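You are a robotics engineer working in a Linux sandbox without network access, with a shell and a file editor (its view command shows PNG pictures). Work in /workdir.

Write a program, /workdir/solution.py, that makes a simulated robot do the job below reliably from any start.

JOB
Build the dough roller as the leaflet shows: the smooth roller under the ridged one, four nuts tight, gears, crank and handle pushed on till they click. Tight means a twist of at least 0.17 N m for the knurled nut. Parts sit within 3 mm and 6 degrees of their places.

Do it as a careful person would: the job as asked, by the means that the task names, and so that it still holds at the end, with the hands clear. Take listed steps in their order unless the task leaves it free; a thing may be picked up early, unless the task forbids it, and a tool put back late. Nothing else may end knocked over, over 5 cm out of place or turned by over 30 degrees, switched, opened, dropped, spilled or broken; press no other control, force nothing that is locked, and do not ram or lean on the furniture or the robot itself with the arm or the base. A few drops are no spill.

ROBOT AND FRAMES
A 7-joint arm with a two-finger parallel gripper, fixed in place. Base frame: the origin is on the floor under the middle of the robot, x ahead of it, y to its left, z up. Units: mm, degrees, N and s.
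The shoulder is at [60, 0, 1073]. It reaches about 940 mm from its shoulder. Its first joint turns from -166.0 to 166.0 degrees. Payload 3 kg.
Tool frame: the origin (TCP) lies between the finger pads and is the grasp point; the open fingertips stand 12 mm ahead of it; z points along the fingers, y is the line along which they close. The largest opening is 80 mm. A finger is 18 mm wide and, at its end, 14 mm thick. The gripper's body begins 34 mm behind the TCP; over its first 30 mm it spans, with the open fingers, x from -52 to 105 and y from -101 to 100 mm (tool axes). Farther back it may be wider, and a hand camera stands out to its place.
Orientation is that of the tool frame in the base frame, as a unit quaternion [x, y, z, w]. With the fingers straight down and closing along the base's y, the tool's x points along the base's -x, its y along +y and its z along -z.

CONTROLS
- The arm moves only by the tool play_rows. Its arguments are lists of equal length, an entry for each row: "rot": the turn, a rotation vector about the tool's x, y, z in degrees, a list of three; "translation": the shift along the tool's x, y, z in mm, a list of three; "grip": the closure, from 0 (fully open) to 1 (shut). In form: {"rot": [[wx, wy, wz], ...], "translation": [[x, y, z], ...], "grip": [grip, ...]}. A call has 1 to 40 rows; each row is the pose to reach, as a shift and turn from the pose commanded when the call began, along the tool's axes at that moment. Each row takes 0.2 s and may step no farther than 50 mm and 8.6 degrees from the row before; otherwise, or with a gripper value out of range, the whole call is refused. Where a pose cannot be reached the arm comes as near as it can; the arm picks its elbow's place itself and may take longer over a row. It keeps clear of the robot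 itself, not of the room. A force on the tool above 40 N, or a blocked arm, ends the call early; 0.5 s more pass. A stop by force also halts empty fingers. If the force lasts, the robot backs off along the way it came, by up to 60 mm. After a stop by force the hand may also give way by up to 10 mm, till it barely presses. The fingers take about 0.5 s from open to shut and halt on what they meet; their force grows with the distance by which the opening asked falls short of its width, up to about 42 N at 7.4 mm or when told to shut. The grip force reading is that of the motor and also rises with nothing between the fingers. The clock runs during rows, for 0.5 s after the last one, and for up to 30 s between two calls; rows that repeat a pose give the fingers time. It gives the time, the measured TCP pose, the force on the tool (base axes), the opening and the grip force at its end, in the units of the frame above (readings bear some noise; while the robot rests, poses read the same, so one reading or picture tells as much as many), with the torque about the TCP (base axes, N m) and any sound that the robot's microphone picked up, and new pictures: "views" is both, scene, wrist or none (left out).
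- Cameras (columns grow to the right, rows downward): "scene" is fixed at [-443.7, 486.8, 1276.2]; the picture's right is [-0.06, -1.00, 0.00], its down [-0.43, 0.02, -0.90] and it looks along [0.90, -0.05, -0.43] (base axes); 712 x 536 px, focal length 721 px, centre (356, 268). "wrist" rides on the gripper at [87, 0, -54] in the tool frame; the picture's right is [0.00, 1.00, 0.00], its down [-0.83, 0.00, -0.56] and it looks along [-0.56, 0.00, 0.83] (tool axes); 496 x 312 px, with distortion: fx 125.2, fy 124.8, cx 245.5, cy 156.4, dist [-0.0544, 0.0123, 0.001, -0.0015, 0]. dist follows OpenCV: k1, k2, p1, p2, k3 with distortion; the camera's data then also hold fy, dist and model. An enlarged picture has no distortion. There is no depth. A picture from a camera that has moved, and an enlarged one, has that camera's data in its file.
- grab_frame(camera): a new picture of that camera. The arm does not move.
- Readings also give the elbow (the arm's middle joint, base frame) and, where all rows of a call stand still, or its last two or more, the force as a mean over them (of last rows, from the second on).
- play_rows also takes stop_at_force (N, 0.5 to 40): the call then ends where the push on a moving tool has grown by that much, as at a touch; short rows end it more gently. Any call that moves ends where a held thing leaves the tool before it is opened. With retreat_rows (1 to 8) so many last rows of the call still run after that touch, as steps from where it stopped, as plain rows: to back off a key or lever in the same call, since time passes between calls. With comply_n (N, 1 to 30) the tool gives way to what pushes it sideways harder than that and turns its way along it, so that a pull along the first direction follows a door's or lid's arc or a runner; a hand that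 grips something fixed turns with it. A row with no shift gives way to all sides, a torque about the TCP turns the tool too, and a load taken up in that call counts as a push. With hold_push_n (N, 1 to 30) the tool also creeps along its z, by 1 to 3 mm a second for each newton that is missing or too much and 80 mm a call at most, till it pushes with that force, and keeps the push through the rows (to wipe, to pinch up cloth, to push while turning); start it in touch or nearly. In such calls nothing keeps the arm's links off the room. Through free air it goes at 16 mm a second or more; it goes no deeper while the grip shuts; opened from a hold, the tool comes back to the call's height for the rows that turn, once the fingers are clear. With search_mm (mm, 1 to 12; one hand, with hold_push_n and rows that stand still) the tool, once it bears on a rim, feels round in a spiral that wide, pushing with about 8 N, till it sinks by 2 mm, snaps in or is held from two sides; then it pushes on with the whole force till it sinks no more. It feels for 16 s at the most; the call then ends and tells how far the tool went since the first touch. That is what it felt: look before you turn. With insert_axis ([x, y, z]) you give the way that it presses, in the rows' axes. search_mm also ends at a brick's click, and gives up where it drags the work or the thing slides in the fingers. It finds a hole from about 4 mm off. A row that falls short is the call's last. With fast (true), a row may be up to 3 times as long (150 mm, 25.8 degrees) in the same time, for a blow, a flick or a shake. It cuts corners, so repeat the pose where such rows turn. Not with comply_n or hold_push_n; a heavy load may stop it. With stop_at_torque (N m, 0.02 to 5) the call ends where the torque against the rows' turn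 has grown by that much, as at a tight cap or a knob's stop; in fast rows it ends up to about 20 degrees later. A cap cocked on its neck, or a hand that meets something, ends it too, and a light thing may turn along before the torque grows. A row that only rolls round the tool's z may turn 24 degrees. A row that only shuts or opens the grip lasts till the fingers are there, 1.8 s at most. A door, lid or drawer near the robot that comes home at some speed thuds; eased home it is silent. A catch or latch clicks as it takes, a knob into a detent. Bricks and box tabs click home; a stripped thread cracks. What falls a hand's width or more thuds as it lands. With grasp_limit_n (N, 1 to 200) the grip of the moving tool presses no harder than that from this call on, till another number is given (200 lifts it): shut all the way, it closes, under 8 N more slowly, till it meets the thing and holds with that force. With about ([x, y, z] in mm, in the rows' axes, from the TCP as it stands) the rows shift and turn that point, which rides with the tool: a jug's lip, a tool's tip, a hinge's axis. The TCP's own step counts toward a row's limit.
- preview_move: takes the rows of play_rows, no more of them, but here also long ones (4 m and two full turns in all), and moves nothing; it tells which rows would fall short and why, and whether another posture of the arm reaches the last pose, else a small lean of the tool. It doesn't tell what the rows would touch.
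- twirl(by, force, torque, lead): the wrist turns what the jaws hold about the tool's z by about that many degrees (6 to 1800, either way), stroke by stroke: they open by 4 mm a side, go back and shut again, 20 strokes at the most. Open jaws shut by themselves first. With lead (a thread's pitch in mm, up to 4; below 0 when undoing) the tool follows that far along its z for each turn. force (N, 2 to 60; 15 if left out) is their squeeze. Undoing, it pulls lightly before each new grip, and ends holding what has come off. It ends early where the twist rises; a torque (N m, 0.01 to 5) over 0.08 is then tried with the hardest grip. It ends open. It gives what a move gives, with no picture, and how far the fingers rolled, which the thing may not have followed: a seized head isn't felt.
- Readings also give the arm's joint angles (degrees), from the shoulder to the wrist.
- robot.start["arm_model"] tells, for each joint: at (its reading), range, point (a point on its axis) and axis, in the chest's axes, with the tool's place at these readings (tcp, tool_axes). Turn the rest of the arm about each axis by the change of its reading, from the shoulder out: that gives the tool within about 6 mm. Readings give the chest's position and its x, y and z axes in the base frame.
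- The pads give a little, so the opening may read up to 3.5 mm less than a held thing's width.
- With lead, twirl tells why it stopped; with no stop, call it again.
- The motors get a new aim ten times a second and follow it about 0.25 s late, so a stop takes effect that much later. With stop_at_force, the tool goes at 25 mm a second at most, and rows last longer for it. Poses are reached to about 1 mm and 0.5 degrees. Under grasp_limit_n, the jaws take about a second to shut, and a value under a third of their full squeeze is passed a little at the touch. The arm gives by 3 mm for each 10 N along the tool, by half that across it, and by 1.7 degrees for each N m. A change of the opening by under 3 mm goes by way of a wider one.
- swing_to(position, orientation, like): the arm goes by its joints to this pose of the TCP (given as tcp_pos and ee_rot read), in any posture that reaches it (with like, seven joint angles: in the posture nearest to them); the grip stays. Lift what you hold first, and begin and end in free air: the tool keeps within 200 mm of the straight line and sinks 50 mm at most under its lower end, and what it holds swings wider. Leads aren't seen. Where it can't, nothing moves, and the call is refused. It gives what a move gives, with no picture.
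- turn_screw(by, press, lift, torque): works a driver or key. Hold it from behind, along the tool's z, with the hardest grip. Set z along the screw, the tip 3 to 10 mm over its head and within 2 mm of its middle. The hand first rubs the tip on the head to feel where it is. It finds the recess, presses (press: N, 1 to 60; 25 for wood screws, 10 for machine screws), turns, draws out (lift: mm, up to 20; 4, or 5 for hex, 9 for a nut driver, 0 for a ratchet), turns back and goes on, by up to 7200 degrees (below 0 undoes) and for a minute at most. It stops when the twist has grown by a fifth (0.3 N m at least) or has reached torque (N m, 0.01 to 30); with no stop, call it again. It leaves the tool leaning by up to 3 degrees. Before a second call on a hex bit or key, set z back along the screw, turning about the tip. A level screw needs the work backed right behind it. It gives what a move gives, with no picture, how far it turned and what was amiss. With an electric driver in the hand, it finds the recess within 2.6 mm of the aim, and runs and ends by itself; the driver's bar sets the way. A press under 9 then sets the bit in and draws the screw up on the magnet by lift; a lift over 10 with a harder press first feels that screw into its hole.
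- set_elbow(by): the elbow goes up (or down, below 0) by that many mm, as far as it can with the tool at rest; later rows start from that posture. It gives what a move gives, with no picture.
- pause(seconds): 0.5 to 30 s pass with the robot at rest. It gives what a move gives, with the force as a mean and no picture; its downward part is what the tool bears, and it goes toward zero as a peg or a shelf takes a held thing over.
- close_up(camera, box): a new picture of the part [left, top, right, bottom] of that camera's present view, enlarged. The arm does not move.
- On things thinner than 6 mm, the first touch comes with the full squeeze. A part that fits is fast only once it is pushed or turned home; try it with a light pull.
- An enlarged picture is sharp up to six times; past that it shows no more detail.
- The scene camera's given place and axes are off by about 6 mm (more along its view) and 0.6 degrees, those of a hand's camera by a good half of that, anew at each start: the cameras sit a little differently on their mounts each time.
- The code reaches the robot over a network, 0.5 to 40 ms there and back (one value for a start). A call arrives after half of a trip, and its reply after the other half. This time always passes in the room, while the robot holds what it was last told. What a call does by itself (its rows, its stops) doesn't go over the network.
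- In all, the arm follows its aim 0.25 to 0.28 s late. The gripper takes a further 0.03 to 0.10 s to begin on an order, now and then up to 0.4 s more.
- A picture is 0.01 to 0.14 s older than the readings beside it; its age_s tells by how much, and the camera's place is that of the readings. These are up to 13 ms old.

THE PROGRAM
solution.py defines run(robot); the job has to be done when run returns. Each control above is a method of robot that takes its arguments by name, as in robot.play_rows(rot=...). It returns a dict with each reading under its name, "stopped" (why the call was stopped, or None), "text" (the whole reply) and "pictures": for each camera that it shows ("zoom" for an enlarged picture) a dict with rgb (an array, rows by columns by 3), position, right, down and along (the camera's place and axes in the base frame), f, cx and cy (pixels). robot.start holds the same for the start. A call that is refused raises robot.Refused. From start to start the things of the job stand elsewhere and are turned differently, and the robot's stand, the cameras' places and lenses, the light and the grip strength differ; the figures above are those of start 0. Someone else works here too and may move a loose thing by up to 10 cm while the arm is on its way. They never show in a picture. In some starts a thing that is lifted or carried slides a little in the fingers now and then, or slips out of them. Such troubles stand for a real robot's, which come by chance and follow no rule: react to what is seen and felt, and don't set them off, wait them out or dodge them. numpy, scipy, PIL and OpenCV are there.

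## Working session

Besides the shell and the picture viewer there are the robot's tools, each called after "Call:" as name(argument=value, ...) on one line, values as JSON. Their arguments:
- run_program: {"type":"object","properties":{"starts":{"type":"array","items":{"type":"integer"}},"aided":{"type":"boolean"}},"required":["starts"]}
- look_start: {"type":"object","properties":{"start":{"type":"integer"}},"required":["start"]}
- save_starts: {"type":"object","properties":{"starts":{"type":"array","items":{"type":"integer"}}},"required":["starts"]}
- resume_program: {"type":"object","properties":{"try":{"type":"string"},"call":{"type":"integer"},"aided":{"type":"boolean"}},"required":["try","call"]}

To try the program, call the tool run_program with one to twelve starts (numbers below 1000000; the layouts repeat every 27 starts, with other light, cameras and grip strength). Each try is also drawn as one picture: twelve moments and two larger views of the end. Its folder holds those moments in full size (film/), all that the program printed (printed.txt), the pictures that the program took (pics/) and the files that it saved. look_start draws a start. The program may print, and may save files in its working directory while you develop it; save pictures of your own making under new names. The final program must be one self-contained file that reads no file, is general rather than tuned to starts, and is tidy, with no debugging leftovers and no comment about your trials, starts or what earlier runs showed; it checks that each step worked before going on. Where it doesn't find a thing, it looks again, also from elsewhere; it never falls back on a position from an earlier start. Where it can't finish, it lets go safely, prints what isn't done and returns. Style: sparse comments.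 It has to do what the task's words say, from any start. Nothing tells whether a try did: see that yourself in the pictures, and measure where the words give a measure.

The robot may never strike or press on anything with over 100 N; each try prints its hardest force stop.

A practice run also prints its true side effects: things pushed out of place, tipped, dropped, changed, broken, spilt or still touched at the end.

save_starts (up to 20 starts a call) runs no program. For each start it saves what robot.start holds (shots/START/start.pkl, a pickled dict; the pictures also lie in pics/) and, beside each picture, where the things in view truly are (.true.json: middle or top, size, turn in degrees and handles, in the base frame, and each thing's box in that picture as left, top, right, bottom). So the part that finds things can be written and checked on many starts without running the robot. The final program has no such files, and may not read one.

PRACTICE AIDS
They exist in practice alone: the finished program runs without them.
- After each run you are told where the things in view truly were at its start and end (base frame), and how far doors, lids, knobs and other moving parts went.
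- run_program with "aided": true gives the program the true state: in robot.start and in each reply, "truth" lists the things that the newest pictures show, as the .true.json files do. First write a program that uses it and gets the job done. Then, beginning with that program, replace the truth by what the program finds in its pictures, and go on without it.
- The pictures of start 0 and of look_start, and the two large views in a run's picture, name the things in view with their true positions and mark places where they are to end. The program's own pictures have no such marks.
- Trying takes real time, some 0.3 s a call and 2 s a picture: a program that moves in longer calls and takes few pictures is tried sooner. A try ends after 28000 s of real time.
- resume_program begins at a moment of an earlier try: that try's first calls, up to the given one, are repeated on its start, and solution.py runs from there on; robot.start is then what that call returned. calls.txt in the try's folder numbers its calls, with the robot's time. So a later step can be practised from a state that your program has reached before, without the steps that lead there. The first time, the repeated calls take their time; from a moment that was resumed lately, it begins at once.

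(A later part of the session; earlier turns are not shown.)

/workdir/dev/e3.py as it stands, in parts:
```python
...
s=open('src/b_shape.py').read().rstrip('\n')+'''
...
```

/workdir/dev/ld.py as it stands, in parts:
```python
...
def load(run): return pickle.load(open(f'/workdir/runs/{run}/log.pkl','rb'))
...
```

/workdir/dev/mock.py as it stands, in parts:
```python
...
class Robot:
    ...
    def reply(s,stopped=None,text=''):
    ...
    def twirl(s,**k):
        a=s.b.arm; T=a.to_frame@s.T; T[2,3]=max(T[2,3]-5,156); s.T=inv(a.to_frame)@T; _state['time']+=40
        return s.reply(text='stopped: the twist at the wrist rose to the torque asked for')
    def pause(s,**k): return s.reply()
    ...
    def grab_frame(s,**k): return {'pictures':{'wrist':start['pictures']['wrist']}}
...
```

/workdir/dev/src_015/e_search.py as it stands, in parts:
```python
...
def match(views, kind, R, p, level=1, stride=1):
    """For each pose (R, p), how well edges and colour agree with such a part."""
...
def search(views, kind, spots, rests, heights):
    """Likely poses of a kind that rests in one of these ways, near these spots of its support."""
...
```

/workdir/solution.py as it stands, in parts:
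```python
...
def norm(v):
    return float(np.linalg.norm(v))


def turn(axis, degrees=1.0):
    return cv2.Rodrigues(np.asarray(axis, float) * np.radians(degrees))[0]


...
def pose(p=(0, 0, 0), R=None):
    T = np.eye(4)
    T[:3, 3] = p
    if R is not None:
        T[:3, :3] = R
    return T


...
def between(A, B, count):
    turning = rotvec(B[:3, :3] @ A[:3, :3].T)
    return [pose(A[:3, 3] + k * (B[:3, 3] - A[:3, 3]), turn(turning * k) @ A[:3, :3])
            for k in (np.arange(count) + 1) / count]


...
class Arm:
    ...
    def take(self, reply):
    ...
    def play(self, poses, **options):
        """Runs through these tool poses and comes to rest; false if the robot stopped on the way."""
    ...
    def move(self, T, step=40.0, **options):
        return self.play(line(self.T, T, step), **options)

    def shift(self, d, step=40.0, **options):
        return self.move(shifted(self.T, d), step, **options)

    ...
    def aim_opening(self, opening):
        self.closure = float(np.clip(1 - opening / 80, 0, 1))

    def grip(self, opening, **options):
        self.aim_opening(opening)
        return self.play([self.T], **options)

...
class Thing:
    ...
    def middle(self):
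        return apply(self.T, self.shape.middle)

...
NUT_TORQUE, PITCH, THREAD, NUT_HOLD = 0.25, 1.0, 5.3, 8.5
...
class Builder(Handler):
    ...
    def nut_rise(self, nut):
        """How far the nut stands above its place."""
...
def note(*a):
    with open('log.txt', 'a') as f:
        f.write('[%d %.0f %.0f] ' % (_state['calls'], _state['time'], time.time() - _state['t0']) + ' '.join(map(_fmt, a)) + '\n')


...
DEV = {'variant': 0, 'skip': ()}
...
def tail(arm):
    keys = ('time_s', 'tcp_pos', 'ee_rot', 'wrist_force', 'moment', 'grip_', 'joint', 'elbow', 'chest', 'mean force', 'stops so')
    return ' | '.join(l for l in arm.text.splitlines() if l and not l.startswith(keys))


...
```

```bash
cd /workdir/dev; python - <<'E'
import re
import numpy as np
for run,(a,b) in (('016_start4',(290,326)),('016_start10',(370,394))):
    t=open(f'../runs/{run}/texts.txt').read().split('\n#')
    for blk in t:
        m=re.match(r'#?(\d+) (\w+)',blk)
        n=int(m.group(1))
        if a<=n<=b and m.group(2)!='close_up':
            g=lambda k:(re.search(k+r': (.*)',blk) or [0,''])[1]
            print(n,m.group(2),g('moment'),g('wrist_force'),g('mean force')[:24],g('grip_width'),g('grip_force'),g('fingers rolled'),g('strokes'),g('joint angles').split(',')[-1])
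# noise in free air
ms=[]
for blk in open('../runs/016_start4/texts.txt').read().split('\n#')[:40]:
    m=re.search(r'moment: \[(.*)\]',blk)
    if m: ms.append([float(x) for x in m.group(1).split(',')])
print(np.array(ms).std(0), np.array(ms).mean(0))
E
```

```text
291 play_rows [-0.04, 0.02, 0.04] [-0.3, -0.8, -0.4] [-0.2, -0.22, 0.14] 37.8 0.1    118.7]
292 twirl [0.0, -0.02, -0.01] [0.2, -1.0, 0.8] [0.07, 0.09, 0.03] 37.1 0.0 900.0 6  118.8]
294 play_rows [-0.04, 0.05, 0.01] [-0.4, -0.3, 0.2] [-0.12, 0.19, -0.12] 37.1 0.1    119.0]
295 twirl [-0.05, 0.01, -0.01] [0.1, 0.2, 0.5] [-0.21, -0.02, -0.11] 36.8 0.1 156.0 3  110.8]
297 play_rows [-0.02, 0.21, 0.05] [-1.4, -1.4, 2.2] [-0.16, -0.08, 0.1] 23.2 34.9    110.7]
298 play_rows [0.03, -0.22, 0.02] [-0.6, -0.1, 0.9] [-0.25, 0.4, 0.31] 23.1 35.3    109.4]
299 play_rows [-0.01, -0.08, 0.02] [-1.5, -1.2, 3.3] [-0.45, -0.33, 2.39] 22.9 35.1    108.0]
300 play_rows [-0.05, -0.13, -0.01] [-2.3, -0.9, 5.0] [-0.76, -0.04, 2.84] 22.8 35.0    106.5]
301 play_rows [-0.01, -0.06, -0.03] [2.1, 1.4, 0.7] [0.22, 0.63, 0.68] 22.4 34.9    105.3]
302 play_rows [0.02, 0.06, 0.09] [-1.2, -0.3, 3.6] [-0.23, 0.1, 2.5] 22.3 35.2    103.5]
303 play_rows [-0.04, 0.2, 0.05] [1.4, 0.7, 0.8] [0.3, 0.03, 0.5] 22.2 34.8    102.4]
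304 play_rows [0.01, 0.18, 0.14] [1.6, 0.5, 0.0] [0.09, 0.05, 0.2] 22.0 35.2    101.0]
305 play_rows [0.02, -0.12, 0.15] [-2.2, -1.4, 0.0] [0.16, -0.05, 0.06] 21.8 35.1    99.3]
306 play_rows [0.01, -0.07, 0.0] [1.6, 1.6, 0.5] [-0.76, 0.03, 0.39] 21.7 34.9    98.3]
307 play_rows [-0.01, -0.16, -0.01] [1.6, -0.4, -0.2] [3.49, 1.44, 0.21] 21.7 34.9    97.1]
308 play_rows [0.07, -0.04, -0.22] [1.8, 1.1, 0.3] [0.22, 0.34, 0.25] 21.7 35.3    95.8]
309 play_rows [-0.09, 0.22, -0.02] [0.4, 0.8, -1.5] [0.56, 0.16, -0.15] 21.7 34.7    94.3]
310 play_rows [-0.14, 0.2, -0.02] [-1.1, -0.3, -0.3] [0.28, -0.05, 0.04] 21.7 35.2    92.9]
311 play_rows [-0.16, 0.15, 0.03] [0.0, 0.7, -3.8] [0.01, -0.2, -1.03] 21.7 34.9    91.3]
312 play_rows [-0.1, 0.14, -0.12] [0.8, 1.6, -2.7] [-0.27, -0.15, -2.08] 21.7 35.1    89.9]
313 play_rows [-0.14, 0.03, -0.02] [-1.7, -0.3, -3.2] [0.11, 0.55, -3.54] 21.7 34.7    88.6]
314 play_rows [-0.01, 0.0, -0.03] [-1.0, -0.3, 1.3] [0.17, -0.07, 0.0] 33.7 0.0    88.5]
315 twirl [0.01, -0.03, -0.01] [-0.5, -1.2, 0.6] [-0.18, 0.4, -0.04] 34.4 0.1 485.0 6  -9.8]
317 play_rows [0.01, -0.02, 0.05] [0.0, 0.0, -0.4] [-0.23, 0.05, 0.27] 34.4 0.1    -9.8]
318 twirl [-0.01, 0.03, 0.03] [0.7, -0.2, -0.2] [0.01, 0.22, 0.23] 36.5 0.0 48.0 2  -17.5]
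320 play_rows [-0.19, -0.2, 0.08] [-0.5, 0.3, 0.6] [-0.23, -0.02, 0.08] 22.1 35.2    -17.6]
321 play_rows [0.1, 0.1, 0.15] [-0.3, -0.9, -0.5] [0.31, -0.59, 0.09] 22.1 35.1    -16.5]
322 play_rows [0.17, 0.14, 0.22] [1.6, 2.6, 0.4] [0.88, 2.4, 0.13] 22.1 35.2    -15.1]
323 play_rows [-0.02, -0.05, 0.39] [-0.2, 0.5, -0.3] [0.7, 0.03, 0.07] 22.1 36.2    -13.5]
324 play_rows [0.02, 0.0, 0.01] [0.0, 0.5, 0.4] [0.08, 0.01, 0.0] 33.9 0.1    -13.0]
325 twirl [0.02, 0.0, -0.01] [0.0, 0.6, -0.9] [-0.13, 0.29, 0.04] 35.1 0.0 744.0 8  -38.4]
371 play_rows [-0.02, 0.0, 0.02] [-0.3, 0.5, -0.1] [0.26, 0.1, 0.13] 35.0 0.0    118.8]
372 twirl [-0.02, 0.01, 0.03] [-0.4, -0.3, 0.2] [-0.03, 0.05, 0.1] 34.2 0.1 808.0 7  -19.9]
374 play_rows [0.01, 0.0, 0.13] [0.3, -0.7, -0.1] [0.19, 0.0, -0.05] 21.7 37.0    -20.1]
375 play_rows [0.07, 0.01, 0.23] [0.5, 1.5, 0.0] [-0.08, 0.22, -0.3] 21.9 36.9    -21.3]
376 play_rows [0.04, 0.06, -0.02] [-0.7, -0.4, 0.3] [0.14, -0.12, 0.26] 21.8 36.6    -22.3]
377 play_rows [0.11, 0.07, -0.04] [-0.6, -0.5, 0.9] [-0.14, 0.49, 0.47] 21.8 36.5    -23.6]
378 play_rows [0.04, 0.08, -0.2] [3.3, 2.5, 0.0] [1.33, 2.76, -0.18] 21.8 36.8    -24.9]
379 play_rows [-0.05, 0.0, -0.08] [0.5, 0.5, -0.5] [0.01, 0.43, 0.46] 21.8 36.5    -26.5]
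380 play_rows [0.13, -0.04, -0.15] [0.5, 0.7, 0.4] [-0.41, 0.21, -0.07] 21.8 37.3    -27.9]
381 play_rows [0.12, -0.01, -0.11] [0.8, -0.3, 0.2] [-0.38, 0.18, 0.5] 21.8 36.9    -29.2]
382 play_rows [0.06, 0.13, -0.21] [-0.9, -0.5, 0.2] [0.0, 0.01, 0.26] 21.8 37.3    -30.7]
383 play_rows [0.01, 0.14, -0.16] [-0.2, -0.4, 1.1] [-0.07, -0.31, 0.41] 21.8 36.7    -32.1]
384 play_rows [0.02, -0.13, -0.05] [-0.5, -1.0, 0.9] [0.34, 0.18, 0.52] 21.8 37.2    -33.5]
385 play_rows [0.01, 0.17, -0.13] [2.1, 0.6, -0.4] [0.42, -0.19, 0.73] 21.8 36.6    -35.0]
386 play_rows [0.06, -0.16, -0.08] [-1.5, 0.9, 0.5] [0.05, -0.37, 0.51] 21.8 37.3    -36.3]
387 play_rows [0.01, 0.0, -0.08] [-0.5, -0.3, 1.8] [-0.21, 0.19, 0.66] 21.8 36.6    -38.0]
388 play_rows [-0.02, -0.09, -0.04] [-0.9, -0.6, -0.2] [0.42, 0.6, -0.04] 21.8 37.0    -39.3]
389 play_rows [0.01, -0.05, -0.01] [1.3, 1.1, -3.3] [0.01, 0.38, -0.01] 21.8 37.3    -40.7]
390 play_rows [0.1, -0.1, -0.05] [-1.0, -0.5, -2.4] [-0.05, 0.25, -1.62] 21.8 37.4    -42.0]
391 play_rows [0.01, 0.01, 0.02] [-0.3, -0.1, -0.3] [-0.14, 0.2, -0.62] 33.3 0.1    -42.5]
392 twirl [-0.02, 0.01, 0.02] [-0.4, 0.1, -0.2] [0.04, 0.19, 0.0] 35.3 0.1 376.0 5  -21.8]
394 play_rows [0.03, 0.01, 0.02] [-0.5, 0.5, 0.3] [-0.12, 0.03, 0.29] 35.3 0.2    -22.2]
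[0.01623921 0.02643133 0.01497921] [-0.00684211  0.00526316  0.00578947]
```

```bash
cd /workdir/dev; for s in 4 13 15 16; do echo == $s; grep -E "twirl|nut at|nut searched|nut seen" ../runs/016_start$s/log.txt | sed -E 's/^\[([0-9]+) ([0-9]+) [0-9]+\] +/\1 \2 /' | awk '{ if ($3=="twirl") {sub(/\[.*\] [0-9.]+ -?[0-9.]+ fingers/,"f"); print} else if ($4=="seen") {} else print substr($0,1,50)}' | cut -c1-110; done; python - <<'E'
t=open('/workdir/runs/016_start4/texts.txt').read().split('\n#')
for b in t:
    if b.startswith('315 '): print(b)
E
```

```text
== 4
288 539 nut at [0.52 0.63 5.6 ] [ 0.57 -0.42 -0.6 
289 604 twirl f rolled: 1090.0 | strokes: 7
292 668 twirl f rolled: 900.0 | strokes: 6
295 695 twirl f rolled: 156.0 | strokes: 3 | stopped: the twist at the wrist rose to the torque asked for
315 779 twirl f rolled: 485.0 | strokes: 6
318 795 twirl f rolled: 48.0 | strokes: 2 | stopped: the twist at the wrist rose to the torque asked for
325 868 twirl f rolled: 744.0 | strokes: 8
332 904 twirl f rolled: 183.0 | strokes: 4 | stopped: the twist at the wrist rose to the torque asked for
352 934 nut at [-1.06  0.84  4.83] [-0.42  1.13 -0
353 995 twirl f rolled: 1060.0 | strokes: 7
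356 1066 twirl f rolled: 1080.0 | strokes: 7
359 1087 twirl f rolled: 11.0 | strokes: 2 | stopped: the twist at the wrist rose to the torque asked for
378 1113 nut at [-0.99 -0.66 12.4 ] [-0.28  0.14  
379 1116 nut searched [0.51 0.12 5.2 ] [ 0.5  -0.1
380 1179 twirl f rolled: 1080.0 | strokes: 7
383 1241 twirl f rolled: 890.0 | strokes: 6
386 1278 twirl f rolled: 302.0 | strokes: 4 | stopped: the twist at the wrist rose to the torque asked for
== 13
331 639 nut at [ 0.34 -1.08 12.35] [ 0.35 -1.2  -0
332 642 nut searched [-0.72  0.41  5.45] [-0.81 -0
333 706 twirl f rolled: 1090.0 | strokes: 7
336 776 twirl f rolled: 1080.0 | strokes: 7
339 813 twirl f rolled: 237.0 | strokes: 4 | stopped: the twist at the wrist rose to the torque asked for
358 839 nut at [-0.44  0.6   4.94] [-1.06  0.07  0
359 898 twirl f rolled: 1000.0 | strokes: 7
362 969 twirl f rolled: 1080.0 | strokes: 7
365 1015 twirl f rolled: 250.0 | strokes: 5 | stopped: the twist at the wrist rose to the torque asked for
386 1046 nut at [0.33 0.62 5.11] [-0.64 -0.35  0.4
387 1106 twirl f rolled: 1090.0 | strokes: 7
390 1183 twirl f rolled: 1040.0 | strokes: 8 | stopped: the twist at the wrist rose to the torque asked for
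433 1274 nut at [-0.14  0.67  5.56] [-0.28  0.28  
434 1333 twirl f rolled: 990.0 | strokes: 7
437 1404 twirl f rolled: 1100.0 | strokes: 7
440 1431 twirl f rolled: 140.0 | strokes: 3 | stopped: the twist at the wrist rose to the torque asked for
== 15
350 706 nut at [0.23 0.44 5.53] [ 0.42 -0.14 -0.5 
351 765 twirl f rolled: 970.0 | strokes: 6
354 837 twirl f rolled: 1080.0 | strokes: 7
357 870 twirl f rolled: 116.0 | strokes: 4 | stopped: the twist at the wrist rose to the torque asked for
381 905 nut at [0.02 0.65 5.52] [-0.14 -0.28  0.6 
382 967 twirl f rolled: 970.0 | strokes: 6
385 1038 twirl f rolled: 1080.0 | strokes: 7
388 1114 twirl f rolled: 770.0 | strokes: 8 | stopped: the twist at the wrist rose to the torque asked for
409 1150 nut at [ 0.2  -0.09  5.35] [ 0.78 -0.49  
410 1210 twirl f rolled: 990.0 | strokes: 7
413 1280 twirl f rolled: 1080.0 | strokes: 7
416 1347 twirl f rolled: 543.0 | strokes: 7 | stopped: the twist at the wrist rose to the torque asked for
441 1383 nut at [0.03 0.16 4.62] [0.42 0.14 0.6 ] 
442 1442 twirl f rolled: 1000.0 | strokes: 7
445 1512 twirl f rolled: 1080.0 | strokes: 7
448 1537 twirl f rolled: 101.0 | strokes: 3 | stopped: the twist at the wrist rose to the torque asked for
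== 16
304 552 nut at [-0.24  0.73  8.83] [ 0.1  0.7 -0.4
305 558 nut searched [-0.54  1.03  5.13] [-0.16  1
306 618 twirl f rolled: 1080.0 | strokes: 7
309 688 twirl f rolled: 1080.0 | strokes: 7
312 711 twirl f rolled: 2.0 | strokes: 2 | stopped: the twist at the wrist rose to the torque asked for
331 738 nut at [-0.06  0.24  5.05] [ 0.8  0.8 -0.3
332 802 twirl f rolled: 1060.0 | strokes: 7
335 873 twirl f rolled: 1080.0 | strokes: 7
338 909 twirl f rolled: 230.0 | strokes: 4 | stopped: the twist at the wrist rose to the torque asked for
357 938 nut at [0.52 0.29 4.89] [ 0.5 -0.1 -0.7] [
358 1002 twirl f rolled: 1050.0 | strokes: 7
361 1065 twirl f rolled: 900.0 | strokes: 6
364 1118 twirl f rolled: 512.0 | strokes: 5 | stopped: the twist at the wrist rose to the torque asked for
384 1149 nut at [-0.05  0.78  5.47] [-0.3  1.3 -3.
385 1217 twirl f rolled: 1110.0 | strokes: 7
388 1287 twirl f rolled: 1080.0 | strokes: 7
391 1309 twirl f rolled: 11.0 | strokes: 2 | stopped: the twist at the wrist rose to the torque asked for
315 twirl {'by': 1800, 'lead': 1.0, 'torque': 0.25}
time_s: 779.1
tcp_pos: [467.0, 432.1, 910.3]
ee_rot: [-0.455, 0.891, 0.006, 0.004]
wrist_force: [-0.5, -1.2, 0.6]
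mean force: [-0.18, 0.4, -0.04]
moment: [0.01, -0.03, -0.01]
grip_width: 34.4
grip_force: 0.1
joint angles: [51.8, 19.5, -5.4, 118.0, 3.4, 42.0, -9.8]
elbow: [180.3, 139.1, 1343.8]
chest position: [0.1, 0.0, 1073.0]
chest axes: [[1.0, 0.0, 0.0], [0.0, 1.0, 0.0], [0.0, 0.0, 1.0]]
fingers rolled: 485.0
strokes: 6
```

```bash
cd /workdir; python - <<'E'
import json,glob
seen=0
for f in sorted(glob.glob('shots/*/pics/*.true.json'))[:40]:
    d=json.load(open(f))
    items=d if isinstance(d,list) else d.get('things',d)
    for it in (items if isinstance(items,list) else items.items()):
        if 'nut' in str(it)[:80] and seen<4:
            print(f,str(it)[:400]); seen+=1
E
grep -h -A0 "gripped" runs/016_start1[356]/log.txt | awk '$6=="24.00"{print $5}' | tr '\n' ' '; ls runs/016_start4 | grep -v '^v0' | head -20; sed -n 1,5p runs/016_start4/calls.txt | cut -c1-200
```

```text
shots/0/pics/000_scene.true.json {'name': 'knurled nut', 'centre': [800.0, 241.0, 759.0], 'size': [24.0, 24.0, 14.0], 'yaw': -139.0, 'tilt': 0, 'foot_top_z': [752.0, 766.0], 'box': [449, 227, 463, 238]}
shots/0/pics/000_wrist.true.json {'name': 'knurled nut', 'centre': [800.0, 241.0, 759.0], 'size': [24.0, 24.0, 14.0], 'yaw': -139.0, 'tilt': 0, 'foot_top_z': [752.0, 766.0]}
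shots/1/pics/000_scene.true.json {'name': 'knurled nut', 'centre': [911.0, 220.0, 759.0], 'size': [24.0, 24.0, 14.0], 'yaw': 141.0, 'tilt': 0, 'foot_top_z': [752.0, 766.0], 'box': [579, 328, 598, 343]}
shots/1/pics/000_wrist.true.json {'name': 'knurled nut', 'centre': [911.0, 220.0, 759.0], 'size': [24.0, 24.0, 14.0], 'yaw': 141.0, 'tilt': 0, 'foot_top_z': [752.0, 766.0]}
22.70 23.10 21.80 21.70 21.60 21.50 21.40 21.60 23.00 22.20 22.90 22.60 21.40 22.10 22.90 23.40 21.60 calls.txt
film
film.png
log.txt
pics
printed.txt
round396.pkl
round399.pkl
round402.pkl
round405.pkl
round408.pkl
round411.pkl
round414.pkl
solution.py
survey.pkl
texts.txt
1 0.1 s grab_frame
2 4.1 s play_rows
3 4.2 s grab_frame
4 4.4 s close_up
5 8.5 s play_rows
```

```bash
cd /workdir/dev; cp -r src src_016; cat > x_nut.py <<'E'
CONFIG = {16: 'ABCD', 13: 'DCBA', 15: 'BDAC'}


def nut_yaw(arm):
    r = arm.robot.grab_frame(camera='wrist')
    nuts = [t for t in r.get('truth') or [] if 'nut' in t['name']]
    nuts = [t for t in nuts if norm(np.array(t['centre']) - r['tcp_pos']) < 30] if 'tcp_pos' in r else [t for t in nuts if norm(np.array(t['centre']) - arm.reply['tcp_pos']) < 30]
    return (nuts[0]['yaw'], nuts[0]['centre'][2]) if nuts else None


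def reading(arm, reads=5):
    ms = [arm.reply['moment'][2]]
    for _ in range(reads - 1):
        arm.take(arm.robot.pause(seconds=0.5))
        ms.append(arm.reply['moment'][2])
    return 'q7 %.1f m %+.2f sd %.2f w %.1f g %.0f fz %.1f' % (arm.q[6], np.mean(ms), np.std(ms), arm.width, arm.reply['grip_force'], arm.force[2])


def curve(arm, step, count):
    arm.grip(0)
    note('CURVE', step, reading(arm), nut_yaw(arm))
    for k in range(count):
        arm.play([arm.T @ pose(R=turn(Z, step))])
        note('   c', reading(arm), nut_yaw(arm), arm.heard)
    arm.grip(34)
    note('   open', nut_yaw(arm))


def spin_down(b, nut, calls=5, **kw):
    arm = b.arm
    for _ in range(calls):
        arm.take(arm.robot.twirl(**{**dict(by=1800, lead=PITCH, torque=NUT_TORQUE), **kw}))
        note('  twirl', kw, arm.q[6], nut_yaw(arm), tail(arm))
        arm.aim_opening(max(arm.width, 32))
        twisted, rise = 'torque asked' in arm.text, b.nut_rise(nut)
        arm.shift((nut.middle[2] + rise + NUT_HOLD - arm.T[2, 3]) * Z, stop_at_force=6)
        if twisted:
            break


def rewind(arm, q7):
    arm.grip(36)
    arm.move(arm.T @ pose(R=turn(Z, q7 - arm.q[6])))


def configure(start):
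    DEV['skip'] = (0, 1, 4, 7, 15, 16, 17, 18)
    todo = list(CONFIG[start])

    def tighten(b, nut):
        arm, what = b.arm, todo.pop(0)
        note('EXPERIMENT', what)
        spin_down(b, nut)
        rewind(arm, 20)
        if what == 'A':
            curve(arm, -3, 16)
            spin_down(b, nut, 2)
            spin_down(b, nut, 1)
        if what == 'B':
            curve(arm, 4, 20)
            curve(arm, -3, 20)
        if what == 'C':
            spin_down(b, nut, 1, force=45)
            spin_down(b, nut, 1, force=45, torque=0.4)
            rewind(arm, 20)
            curve(arm, -3, 20)
        if what == 'D':
            for torque in (0.3, 0.3, 0.5, None, None):
                rewind(arm, -30)
                arm.grip(0)
                arm.play(between(arm.T, arm.T @ pose(R=turn(Z, 90)), 30), **({'stop_at_torque': torque} if torque else {}))
                note('  roll', torque, reading(arm, 8), nut_yaw(arm), arm.heard, tail(arm)[:60])
            arm.grip(34)
            curve(arm, -3, 24)
        nut.tight = True
        arm.grip(34)
        arm.shift(50 * Z, 15)
    Builder.tighten = tighten
E
python build.py x_nut.py; python -c "import ast;ast.parse(open('/workdir/solution.py').read())"; cat build.py | head -30
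```

```text
2472 lines
import glob,sys,re
src=''.join(open(f).read().rstrip('\n')+'\n\n\n' for f in sorted(glob.glob('/workdir/dev/src/*.py')))
if len(sys.argv)>1:
    src=src.replace('def run(robot)','def real_run(robot)')+open('/workdir/dev/harness.py').read()+'\n\n'+''.join(open(a).read()+'\n\n' for a in sys.argv[1:])
else:
    src=''.join(l for l in src.splitlines(True) if not l.rstrip().endswith('# dev')).rstrip('\n')+'\n'
compile(src,'solution.py','exec')
open('/workdir/solution.py','w').write(src); print(src.count('\n'),'lines')
```

Call:
run_program(starts=[16,13], aided=true)

```text
start 16: the program ran to its end; ended at 1879 s after 1036 calls; force stops 0; side effects: none; picture: runs/017_start16/film.png
truly, at the start (base frame, mm): feed block middle [631.0, 100.0, 790.0], turned -9.0 degrees; outlet ramp middle [787.0, 165.0, 777.0], turned -126.0 degrees; tall block middle [538.0, 418.0, 767.0], turned -87.0 degrees; tall block middle [449.0, 438.0, 767.0], turned -158.0 degrees; middle block middle [657.0, 368.0, 773.0], turned 88.0 degrees; middle block middle [491.0, 313.0, 773.0], turned -144.0 degrees; cap block middle [472.0, 155.0, 764.0], turned -90.0 degrees; cap block middle [501.0, 106.0, 764.0], turned -107.0 degrees; smooth roller middle [452.0, -46.0, 774.0], turned 180.0 degrees; ridged roller middle [452.0, -282.0, 774.0], turned 180.0 degrees; guard plate middle [587.0, 240.0, 772.0], turned -90.0 degrees; gear middle [554.0, -326.0, 772.0], turned -180.0 degrees; gear middle [629.0, -326.0, 772.0], turned -180.0 degrees; roller crank middle [601.0, -407.0, 771.0], turned -180.0 degrees; crank handle middle [517.0, -420.0, 767.0], turned 180.0 degrees; knurled nut middle [646.0, -212.0, 759.0], turned 59.0 degrees
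truly, at the end (base frame, mm): feed block middle [631.0, 100.0, 790.0], turned -9.0 degrees; outlet ramp middle [787.0, 165.0, 777.0], turned -126.0 degrees; tall block middle [610.0, -125.0, 795.0], turned -90.0 degrees; tall block middle [611.0, 24.0, 795.0], turned -90.0 degrees; middle block middle [611.0, -125.0, 844.0], turned 90.0 degrees; middle block middle [611.0, 24.0, 844.0], turned -90.0 degrees; cap block middle [611.0, 25.0, 877.0], turned -90.0 degrees; cap block middle [611.0, -125.0, 877.0], turned -90.0 degrees; smooth roller middle [452.0, -46.0, 774.0], turned 180.0 degrees; ridged roller middle [452.0, -282.0, 774.0], turned 180.0 degrees; guard plate middle [610.0, -50.0, 902.0], turned -90.0 degrees; gear middle [553.0, -326.0, 772.0], turned 180.0 degrees; gear middle [628.0, -326.0, 772.0], turned 180.0 degrees; roller crank middle [601.0, -408.0, 771.0], turned 180.0 degrees; crank handle middle [517.0, -420.0, 767.0], turned -180.0 degrees; knurled nut middle [638.0, 25.0, 900.0], turned 28.0 degrees

start 13: the program ran to its end; ended at 2055 s after 1087 calls; force stops 0; side effects: none; picture: runs/017_start13/film.png
truly, at the start (base frame, mm): feed block middle [333.0, 764.0, 790.0], turned 127.0 degrees; outlet ramp middle [503.0, 564.0, 777.0], turned 97.0 degrees; tall block middle [109.0, 523.0, 779.0], turned -44.0 degrees; tall block middle [167.0, 492.0, 779.0], turned -4.0 degrees; middle block middle [127.0, 634.0, 761.0], turned -31.0 degrees; middle block middle [254.0, 414.0, 773.0], turned 150.0 degrees; cap block middle [369.0, 566.0, 764.0], turned -120.0 degrees; cap block middle [571.0, 218.0, 764.0], turned -32.0 degrees; smooth roller middle [388.0, 252.0, 774.0], turned -135.0 degrees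; ridged roller middle [555.0, 85.0, 774.0], turned -135.0 degrees; guard plate middle [281.0, 550.0, 772.0], turned -45.0 degrees; gear middle [658.0, 126.0, 772.0], turned -135.0 degrees; gear middle [711.0, 179.0, 772.0], turned -135.0 degrees; roller crank middle [748.0, 102.0, 771.0], turned -135.0 degrees; crank handle middle [698.0, 34.0, 767.0], turned -135.0 degrees; knurled nut middle [691.0, 314.0, 759.0], turned 37.0 degrees
truly, at the end (base frame, mm): feed block middle [333.0, 764.0, 790.0], turned 127.0 degrees; outlet ramp middle [503.0, 564.0, 777.0], turned 97.0 degrees; tall block middle [557.0, 310.0, 795.0], turned -45.0 degrees; tall block middle [450.0, 416.0, 795.0], turned -45.0 degrees; middle block middle [556.0, 309.0, 844.0], turned -46.0 degrees; middle block middle [449.0, 415.0, 844.0], turned 135.0 degrees; cap block middle [556.0, 309.0, 877.0], turned -45.0 degrees; cap block middle [450.0, 416.0, 877.0], turned -45.0 degrees; smooth roller middle [388.0, 252.0, 774.0], turned -135.0 degrees; ridged roller middle [555.0, 85.0, 774.0], turned -135.0 degrees; guard plate middle [503.0, 361.0, 902.0], turned -45.0 degrees; gear middle [657.0, 126.0, 772.0], turned -135.0 degrees; gear middle [710.0, 179.0, 772.0], turned -135.0 degrees; roller crank middle [748.0, 102.0, 771.0], turned -135.0 degrees; crank handle middle [698.0, 34.0, 767.0], turned -135.0 degrees; knurled nut middle [469.0, 434.0, 900.0], turned 29.0 degrees
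```

```bash
cd /workdir/dev; cat > NX <<'E'
#!/bin/bash
grep -E "EXPERIMENT|twirl|CURVE|   c |  roll|   open|TROUBLE|Trace" ../runs/$1/log.txt | sed -E 's/^\[[0-9 ]+\] +//; s/stopped: the twist at the wrist rose to the torque asked for/STOP/; s/fingers rolled/roll/; s/ None//; s/ g [0-9]+//' | awk '/^c /{printf "%s:%s(w%s)%s ", $3,$5,$9,($12?$12:""); n++; next}{if(n){print ""; n=0}; print substr($0,1,150)}'
E
chmod +x NX; ./NX 017_start16; echo ======; ./NX 017_start13
```

```text
EXPERIMENT A
twirl {} 101.20 roll: 940.0 | strokes: 6
twirl {} 101.80 roll: 900.0 | strokes: 6
twirl {} 63.30 roll: 334.0 | strokes: 4 | STOP
CURVE -3 q7 21.1 m +0.09 sd 0.06 w 21.8 fz 0.0
18.3:-0.08(w21.8) 15.3:-0.03(w21.8) 12.1:-0.05(w21.8) 8.9:-0.07(w21.8) 6.4:-0.04(w21.8) 3.1:-0.04(w21.8) 0.3:-0.04(w21.8) -2.7:-0.05(w21.8) -5.7:-0.03(w21.8) -8.6:-0.04(w21.8) -11.2:-0.03(w21.8) -14.2:-0.01(w21.8) -17.2:-0.03(w21.8) -20.2:-0.00(w21.8) -23.0:-0.03(w21.8) -26.1:+0.01(w21.8) 
open
twirl {} -25.40 roll: 58.0 | strokes: 2 | STOP
twirl {} -65.60 roll: 134.0 | strokes: 5 | STOP
EXPERIMENT B
twirl {} 103.70 (52.00 903.00) roll: 1080.0 | strokes: 7
twirl {} 104.00 (52.00 900.00) roll: 1080.0 | strokes: 7
twirl {} -50.30 (37.00 900.00) roll: 34.0 | strokes: 3 | STOP
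CURVE 4 q7 17.3 m -0.12 sd 0.08 w 22.3 fz 0.1 (38.00 900.00)
21.3:-0.13(w21.7)(39.00 24.4:+0.13(w21.6)(38.00 28.1:+0.13(w21.6)(35.00 31.8:+0.20(w21.6)(32.00 35.6:+0.21(w21.7)(28.00 39.4:+0.28(w22.0)(26.00 43.4:+0.19(w22.5)(26.00 47.1:+0.10(w22.6)(25.00 50.8:+0.12(w22.8)(25.00 54.8:+0.11(w22.8)(25.00 58.1:+0.07(w22.8)(25.00 61.8:+0.03(w22.8)(25.00 65.6:-0.05(w22.9)(25.00 69.4:-0.10(w22.7)(25.00 73.3:-0.19(w21.8)(26.00 77.0:-0.02(w21.8)(26.00 80.4:+0.29(w21.9)(25.00 83.9:+0.20(w21.9)(25.00 87.8:+0.21(w22.3)(24.00 91.8:+0.15(w22.8)(24.00 
open (24.00 900.00)
CURVE -3 q7 91.5 m +0.10 sd 0.07 w 22.7 fz 0.4 (24.00 900.00)
88.9:+0.10(w22.6)(24.00 86.1:+0.22(w22.1)(24.00 83.2:+0.23(w21.8)(23.00 80.7:+0.02(w21.5)(23.00 78.2:-0.15(w21.5)(24.00 75.7:-0.24(w21.5)(25.00 72.8:-0.21(w22.3)(25.00 69.9:-0.26(w22.4)(26.00 67.3:-0.18(w22.8)(27.00 64.1:-0.11(w22.6)(27.00 61.4:-0.11(w22.9)(28.00 58.5:-0.09(w23.0)(28.00 55.7:-0.03(w23.0)(28.00 52.9:-0.01(w23.0)(29.00 50.0:-0.02(w23.0)(29.00 47.1:+0.06(w22.8)(29.00 44.2:+0.11(w22.5)(29.00 41.4:+0.14(w22.7)(29.00 38.6:+0.17(w22.1)(28.00 35.9:+0.23(w21.6)(28.00 
open (28.00 900.00)
EXPERIMENT C
twirl {} 118.80 roll: 1020.0 | strokes: 7
twirl {} 118.70 roll: 900.0 | strokes: 6
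twirl {} -11.30 roll: 248.0 | strokes: 5 | STOP
twirl {'force': 45} 32.90 roll: 2.0 | strokes: 2 | STOP
twirl {'force': 45, 'torque': 0.4} 43.60 roll: 2.0 | strokes: 2 | STOP
CURVE -3 q7 21.2 m +0.04 sd 0.07 w 23.0 fz 0.3
18.1:+0.03(w23.0) 15.3:-0.00(w22.6) 12.2:+0.13(w22.7) 9.1:+0.07(w22.2) 6.3:+0.19(w22.1) 3.4:+0.15(w21.6) 0.9:-0.09(w21.6) -1.8:-0.21(w21.6) -5.0:-0.20(w21.6) -7.7:-0.16(w21.6) -10.7:-0.12(w21.6) -13.5:-0.09(w21.6) -16.4:-0.08(w21.6) -19.3:-0.06(w21.6) -22.4:-0.07(w21.6) -25.1:-0.09(w21.6) -28.1:-0.03(w21.6) -30.8:-0.05(w21.6) -33.7:+0.01(w21.6) -36.6:-0.01(w21.6) 
open
EXPERIMENT D
twirl {} 118.80 roll: 1120.0 | strokes: 7
twirl {} 118.80 roll: 900.0 | strokes: 6
twirl {} -39.30 roll: 544.0 | strokes: 7 | STOP
roll 0.30 q7 -26.6 m +0.08 sd 0.10 w 22.3 fz -0.3  
roll 0.30 q7 -29.9 m +0.17 sd 0.08 w 22.0 fz 0.1  
roll 0.50 q7 55.6 m -0.10 sd 0.09 w 21.8 fz -0.2  
roll q7 59.7 m +0.14 sd 0.05 w 21.7 fz 0.6 None  
roll q7 60.2 m +0.12 sd 0.08 w 21.3 fz 0.5 None  
CURVE -3 q7 60.0 m +0.07 sd 0.06 w 21.6 fz 0.4
57.6:-0.15(w21.6) 54.8:-0.16(w21.6) 51.8:-0.19(w21.6) 49.0:-0.23(w21.6) 46.1:-0.14(w21.6) 43.3:-0.12(w21.6) 40.9:-0.08(w21.6) 37.6:-0.09(w21.6) 34.9:-0.07(w21.6) 32.0:-0.06(w21.6) 28.8:-0.05(w21.6) 26.3:-0.01(w21.6) 23.6:-0.04(w21.6) 20.8:-0.00(w21.6) 18.0:-0.03(w21.6) 15.0:+0.01(w21.6) 11.9:+0.00(w21.6) 9.1:+0.01(w21.6) 6.6:+0.01(w21.6) 3.6:+0.01(w21.6) 0.7:+0.01(w21.6) -2.1:+0.00(w21.6) -4.7:+0.00(w21.6) -7.6:-0.01(w21.6) 
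open
======
TROUBLE the tall block slipped out
TROUBLE the fingers did not get hold of the cap block
EXPERIMENT D
twirl {} 105.00 roll: 1090.0 | strokes: 7
twirl {} 96.30 roll: 1070.0 | strokes: 7
twirl {} -9.00 roll: 100.0 | strokes: 3 | STOP
roll 0.30 q7 -9.4 m -0.06 sd 0.04 w 21.9 fz 0.3  
roll 0.30 q7 -7.8 m -0.04 sd 0.10 w 21.5 fz 0.5  
roll 0.50 q7 57.1 m +0.16 sd 0.05 w 22.7 fz 0.9  
roll q7 60.1 m +0.15 sd 0.05 w 22.8 fz 0.3 None  
roll q7 59.9 m +0.17 sd 0.07 w 22.7 fz 0.7 None  
CURVE -3 q7 59.6 m +0.12 sd 0.06 w 22.6 fz 0.2
56.8:+0.20(w22.2) 54.0:+0.20(w22.0) 51.3:+0.03(w21.3) 48.6:-0.18(w21.4) 45.8:-0.19(w21.4) 42.9:-0.26(w21.4) 40.2:-0.20(w21.4) 37.1:-0.15(w21.4) 34.2:-0.12(w21.4) 31.1:-0.09(w21.3) 28.2:-0.05(w21.3) 25.3:-0.01(w21.3) 22.5:-0.02(w21.3) 19.5:-0.05(w21.3) 16.8:-0.05(w21.3) 13.9:-0.03(w21.3) 10.8:-0.03(w21.3) 8.0:-0.02(w21.3) 5.2:-0.02(w21.3) 2.4:-0.02(w21.3) -0.7:+0.00(w21.3) -3.9:-0.04(w21.3) -6.5:-0.02(w21.3) -9.3:+0.00(w21.3) 
open
EXPERIMENT C
twirl {} 99.60 (107.00 903.00) roll: 1010.0 | strokes: 7
twirl {} 100.40 (106.00 900.00) roll: 1080.0 | strokes: 7
twirl {} 9.60 (25.00 900.00) roll: 142.0 | strokes: 3 | STOP
twirl {'force': 45} 21.90 (17.00 900.00) roll: 2.0 | strokes: 2 | STOP
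twirl {'force': 45, 'torque': 0.4} -59.90 (8.00 900.00) roll: 275.0 | strokes: 8 | STOP
CURVE -3 q7 15.6 m -0.16 sd 0.07 w 22.0 fz 0.0 (8.00 900.00)
12.9:-0.20(w22.4)(9.00 10.0:-0.13(w22.5)(9.00 7.1:-0.19(w22.7)(10.00 4.3:-0.10(w22.8)(10.00 1.5:-0.06(w23.0)(10.00 -1.5:-0.07(w23.3)(11.00 -4.4:+0.07(w22.8)(11.00 -7.4:+0.07(w22.8)(11.00 -10.3:+0.01(w22.7)(11.00 -13.0:+0.08(w22.5)(11.00 -16.1:+0.10(w22.2)(10.00 -18.6:+0.15(w21.8)(10.00 -21.5:+0.07(w21.5)(10.00 -23.9:-0.15(w21.5)(11.00 -27.0:-0.21(w21.6)(13.00 -29.7:-0.15(w21.6)(16.00 -32.7:-0.15(w21.5)(19.00 -35.4:-0.12(w21.5)(22.00 -38.3:-0.09(w21.5)(25.00 -41.1:-0.09(w21.5)(29.00 
open (29.00 900.00)
EXPERIMENT B
twirl {} 98.20 roll: 1040.0 | strokes: 7
twirl {} 98.10 roll: 1080.0 | strokes: 7
twirl {} -67.30 roll: 242.0 | strokes: 4 | STOP
CURVE 4 q7 16.2 m +0.09 sd 0.06 w 21.8 fz 0.2
20.1:+0.12(w21.8) 23.8:+0.14(w21.8) 27.8:+0.20(w21.8) 31.8:+0.21(w21.8) 35.4:+0.25(w21.5) 39.7:+0.18(w22.4) 43.5:+0.19(w22.6) 47.2:+0.11(w22.7) 51.3:+0.06(w22.8) 55.3:+0.03(w23.4) 59.2:-0.05(w23.1) 63.3:-0.07(w22.7) 67.0:-0.13(w22.4) 71.1:-0.26(w22.0) 74.8:-0.02(w21.3) 78.1:+0.21(w21.4) 82.1:+0.24(w22.1) 85.8:+0.19(w22.1) 89.9:+0.14(w22.8) 93.7:+0.13(w23.2) 
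open
CURVE -3 q7 93.6 m +0.02 sd 0.02 w 22.9 fz 0.5
90.6:+0.08(w22.7) 87.8:+0.10(w22.3) 84.8:+0.15(w22.3) 81.7:+0.20(w22.3) 79.0:+0.07(w21.4) 76.6:-0.11(w21.4) 74.0:-0.21(w21.5) 70.9:-0.15(w21.5) 68.0:-0.20(w21.5) 65.1:-0.12(w21.5) 62.1:-0.13(w21.4) 59.2:-0.10(w21.4) 56.4:-0.04(w21.4) 53.3:-0.09(w21.4) 50.7:-0.09(w21.4) 47.5:-0.04(w21.4) 44.8:-0.08(w21.4) 41.9:-0.01(w21.4) 38.9:-0.02(w21.4) 36.1:-0.03(w21.4) 
open
EXPERIMENT A
twirl {} 115.90 roll: 1210.0 | strokes: 7
twirl {} 6.10 roll: 1023.0 | strokes: 8 | STOP
CURVE -3 q7 19.4 m -0.01 sd 0.04 w 23.1 fz 0.4
16.2:-0.03(w22.8) 13.5:-0.01(w22.9) 10.6:+0.08(w22.6) 7.8:+0.09(w22.4) 4.7:+0.14(w21.5) 2.1:-0.06(w21.4) -0.6:-0.05(w21.4) -3.5:-0.01(w21.4) -6.2:-0.04(w21.4) -9.4:-0.01(w21.4) -11.7:-0.04(w21.4) -14.7:-0.01(w21.4) -17.3:-0.02(w21.4) -20.4:-0.02(w21.4) -23.2:-0.03(w21.4) -25.9:+0.03(w21.4) 
open
twirl {} -42.30 roll: 341.0 | strokes: 6 | STOP
twirl {} 6.20 roll: 108.0 | strokes: 3 | STOP
```

```bash
cd /workdir/dev; grep -E "^\[(37[0-9]|38[0-3]) " ../runs/016_start11/log.txt | cut -c1-230; python - <<'E'
import re,glob
import numpy as np
for f in sorted(glob.glob('/workdir/runs/01[4-7]_*/texts.txt')):
    g=[float(x) for x in re.findall(r'grip_force: (\S+)',open(f).read())]
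    print(f.split('/')[3][4:], round(np.percentile(g,95),1), end='; ')
t=open('/workdir/runs/016_start11/texts.txt').read().split('\n#')
for b in t:
    if b[:4] in ('380 ','381 '): print(b[:420])
E
grep -h "nut at" ../runs/01[5-7]_*/log.txt | sed -E 's/.*nut at //; s/stopped in row ([0-9]+).*/T\1/' | cut -c1-80 | awk '{printf "%s | ", $0; if (NR%2==0) print ""}' | tr -s ' ' | head -40
```

```text
[371 984 2007] at grasp [-0.8  -0.06 -0.44] [-0.04  0.18 -0.03] None
[372 985 2008] gripped 21.80 24.00 [0.16 0.18 0.05]
[374 987 2012] hold knurled nut 0.99 [-0.67 -0.3   0.09  0.05  1.64  0.01] [0.72 0.16 0.54 0.86 0.86 1.  ]
[374 987 2012] fit c1.8 tilt0 lean(+0.0 +0.0) spin30 z156 op28 sh0 |
[376 994 2022] go [ 75.   -27.   187.63] height 207.58 off (1.02 0.24) [ 29.  10.   7. 126.  -2.  43.  53.] None
[377 994 2023] hold knurled nut 1.00 [-1.84 -0.06 -0.09  0.01  1.65 -0.  ] [0.76 0.17 0.56 0.85 0.83 1.  ]
[378 994 2024] base now 0.83 694 [-0.48 -0.    0.02  0.04] [0.16 0.21 0.2  0.13]
[380 997 2028]   before [ 0.36  0.09 16.65] 0.23 None
[381 1000 2031]   nut at [0.15 0.02 1.65] [ 0.13 -0.04 -0.27] [0.   0.   7.48] 
[382 1068 2154]   twirl [ 0.09 -0.55  8.55] [-0.01  0.24 -0.06] 34.90 103.80 fingers rolled: 1130.0 | strokes: 7
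[383 1068 2156]   nut seen 0.93 [ 75.48 -27.29 147.89] [ 0.39  0.27 -8.66]
start0 42.4; start1 21.5; start3 21.3; start5 22.4; start6 23.3; start7 44.3; start8 40.3; start0 42.4; start1 21.4; start14 21.3; start7 44.4; start8 40.5; start9 34.3; start10 37.3; start11 38.3; start12 30.4; start13 33.3; start15 39.3; start16 35.4; start4 35.3; start7 44.4; start13 33.5; start16 35.4; 380 play_rows {'rot': (4, [-0.05, -0.11, 0.19]), 'translation': (4, [0.39, 0.29, 6.65]), 'grip': (4, 1.0), 'stop_at_force': 6}
time_s: 997.2
tcp_pos: [502.2, 325.1, 924.4]
ee_rot: [0.129, 0.992, 0.0, -0.001]
wrist_force: [-0.5, -0.3, -0.3]
mean force: [0.15, 0.22, -0.51]
moment: [0.02, 0.0, 0.01]
grip_width: 21.8
grip_force: 38.1
joint angles: [29.0, 11.9, 7.4, 126.8, -2.2, 41.4, 52.7]
elbow: [181.6, 81.8, 1366.3]
jo
381 play_rows {'rot': (9, [-0.05, -0.11, 0.19]), 'translation': (9, [0.33, 0.11, 13.65]), 'grip': (9, 1.0), 'stop_at_force': 4}
time_s: 999.5
tcp_pos: [502.0, 325.2, 909.4]
ee_rot: [0.133, 0.991, 0.0, -0.001]
wrist_force: [0.6, 0.9, -1.4]
mean force: [0.06, -0.12, -0.27]
moment: [-0.01, 0.01, 0.01]
grip_width: 21.8
grip_force: 37.8
joint angles: [29.1, 13.6, 7.2, 127.2, -2.5, 39.5, 53.4]
elbow: [188.1, 84.4, 1362.4]

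3 [-1.5 -0.19 7.94] [-1.35 2.9 -1.8 ] [-1.23 0.35 7.33] T7 | 0 [-0.13 1.06 5.47] [-0.99 0.71 -3. ] [-1.55 -0.07 8.35] T8 | 
1 [-0.19 -0.85 12.42] [-0.21 -0.07 -0.1 ] [-1.32 -0.01 9.21] T5 | 2 [-0.85 -0.05 5.48] [0.42 0.14 0. ] [-0.96 0.27 7.23] T8 | 
2 [-0.05 0.8 5.39] [ 0.78 0.78 -0.2 ] [-1.17 -0.59 9.18] T8 | 3 [0.06 0.63 4.96] [ 1.7 -0.14 0.2 ] [-1.24 -0.43 8.59] T8 | 
0 [ 0.06 -0.14 11.5 ] [-0.56 0.14 -0.6 ] [-1.9 0.24 8.95] T5 | 1 [-0.63 -0.17 12.61] [-0.29 -0.99 0.4 ] [-0.85 -0.4 9.02] T6 | 
0 [ 0.05 -0.39 12.71] [-0.56 0. -0.3 ] [-1.16 0.86 7.2 ] T4 | 0 [-0.46 0.81 12.14] [-0.57 0.01 1.1 ] [-0.36 0.81 8.6 ] T5 | 
0 [-0.64 0.17 12.19] [-0.14 -0.71 -0.4 ] [-0.85 0.71 7.82] T5 | 0 [-0.25 0.6 12.03] [-0.07 -0.64 0.1 ] [-0.65 0.82 8.86] T5 | 
0 [ 0.74 1.01 12.01] [-0.5 -0.07 -0.1 ] [-0.91 0.53 8.54] T5 | 1 [0.91 0.63 5.58] [0.99 0.99 0.5 ] [-0.85 0.65 8.83] T8 | 
2 [-0.51 1.01 5.16] [ 0.21 -0.07 0.2 ] [-1.54 -0.32 7.66] T8 | 3 [0.54 1.01 5.77] [ 1.34 3.04 -3.31] [-0.34 0.11 8.27] T7 | 
1 [-1.07 0.34 5.1 ] [-1.4 0.5 -0.4] [-2.25 -0.62 8.7 ] T8 | 2 [1.09 0.77 5.11] [2. 3.35 2.26] [-1.27 -0.34 8.31] T9 | 
3 [ 0.12 -0.53 12.65] [-0.8 0.1 -0.1] [-1.61 -0.67 9.65] T5 | 0 [-0.14 -0.1 11.87] [-0.2 0.1 0.4] [-1.98 -0.52 8.98] T6 | 
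0 [ 0.27 -0.13 12.48] [ 0.07 -0.35 -0.4 ] [-2.18 -0.71 8.55] T4 | 0 [ 0.2 0.22 12.13] [-0.5 -0.64 0. ] [-1.56 0.01 6.85] T4 | 
0 [-0. -0.41 12.43] [-0.14 0.28 -0.7 ] [-1.68 0.25 8.98] T5 | 0 [ 0.66 0.56 12.12] [ 0.57 -0.28 0.7 ] [-1.45 -0.31 7.75] T5 | 
1 [-0.04 0.34 12.76] [-0.28 0.14 -0.5 ] [-1.82 0.2 8.8 ] T4 | [0.85 0.42 5.15] [ 0.07 0.64 -0.3 ] [0. 0. 8.08] T8 | 
[ 0.5 -0.41 12.08] [-0.28 -0.57 -0.4 ] [0. 0. 7.73] T5 | [0.06 0.23 4.87] [-0.21 0.5 0.3 ] [0. 0. 9.04] T8 | 
[ 0.42 -0.31 5.48] [-0.78 0.78 -0.5 ] [0. 0. 7.63] T9 | [-0.65 -0.16 5.24] [-0.57 0.71 1. ] [0. 0. 9.3] T8 | 
[-0.43 0.37 5.08] [ 0.35 -0.64 0. ] [0. 0. 7.77] T8 | [0.15 0.02 1.65] [ 0.13 -0.04 -0.27] [0. 0. 7.48] | 
[ 0.34 -1.08 12.35] [ 0.35 -1.2 -0.1 ] [0. 0. 8.88] T5 | [-0.44 0.6 4.94] [-1.06 0.07 0. ] [0. 0. 9.35] T8 | 
[0.33 0.62 5.11] [-0.64 -0.35 0.4 ] [0. 0. 9.1] T8 | [-0.14 0.67 5.56] [-0.28 0.28 0.2 ] [0. 0. 8.46] T7 | 
[0.23 0.44 5.53] [ 0.42 -0.14 -0.5 ] [0. 0. 9.16] T8 | [0.02 0.65 5.52] [-0.14 -0.28 0.6 ] [0. 0. 9.45] T8 | 
[ 0.2 -0.09 5.35] [ 0.78 -0.49 0.1 ] [0. 0. 8.48] T8 | [0.03 0.16 4.62] [0.42 0.14 0.6 ] [0. 0. 8.57] T8 | 
[-0.24 0.73 8.83] [ 0.1 0.7 -0.4] [0. 0. 9.87] T7 | [-0.06 0.24 5.05] [ 0.8 0.8 -0.3] [0. 0. 8.64] T9 | 
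[0.52 0.29 4.89] [ 0.5 -0.1 -0.7] [0. 0. 8.52] T8 | [-0.05 0.78 5.47] [-0.3 1.3 -3.1] [0. 0. 9.87] T8 | 
[0.52 0.63 5.6 ] [ 0.57 -0.42 -0.6 ] [0. 0. 7.34] T8 | [-1.06 0.84 4.83] [-0.42 1.13 -0. ] [0. 0. 7.68] T9 | 
[-0.99 -0.66 12.4 ] [-0.28 0.14 0.4 ] [0. 0. 9.08] T5 | [ 0.84 -0.16 12.81] [0.07 0.35 1.2 ] [0. 0. 8.] T4 | 
[-1.18 0.8 5.28] [-2.83 2.55 -0.1 ] [0. 0. 8.11] T8 | [-0.17 0.37 5.37] [-0.28 0.99 -0.1 ] [0. 0. 9.09] T8 | 
[-0.43 -0.85 11.02] [ 0.28 -0.85 -1.8 ] [0. 0. 8.63] T5 | [-0.2 0.32 5.22] [-0.8 0.8 -0.2] [0. 0. 8.53] T8 | 
[-0.17 0.44 5.24] [ 0.7 -0.3 -0. ] [0. 0. 9.11] T8 | [-0.44 0.24 5.7 ] [-0.4 0.4 0.2] [0. 0. 8.54] T7 | 
[0.34 0.27 4.89] [ 0.3 -0.2 -0.1] [0. 0. 8.82] T9 | 
```

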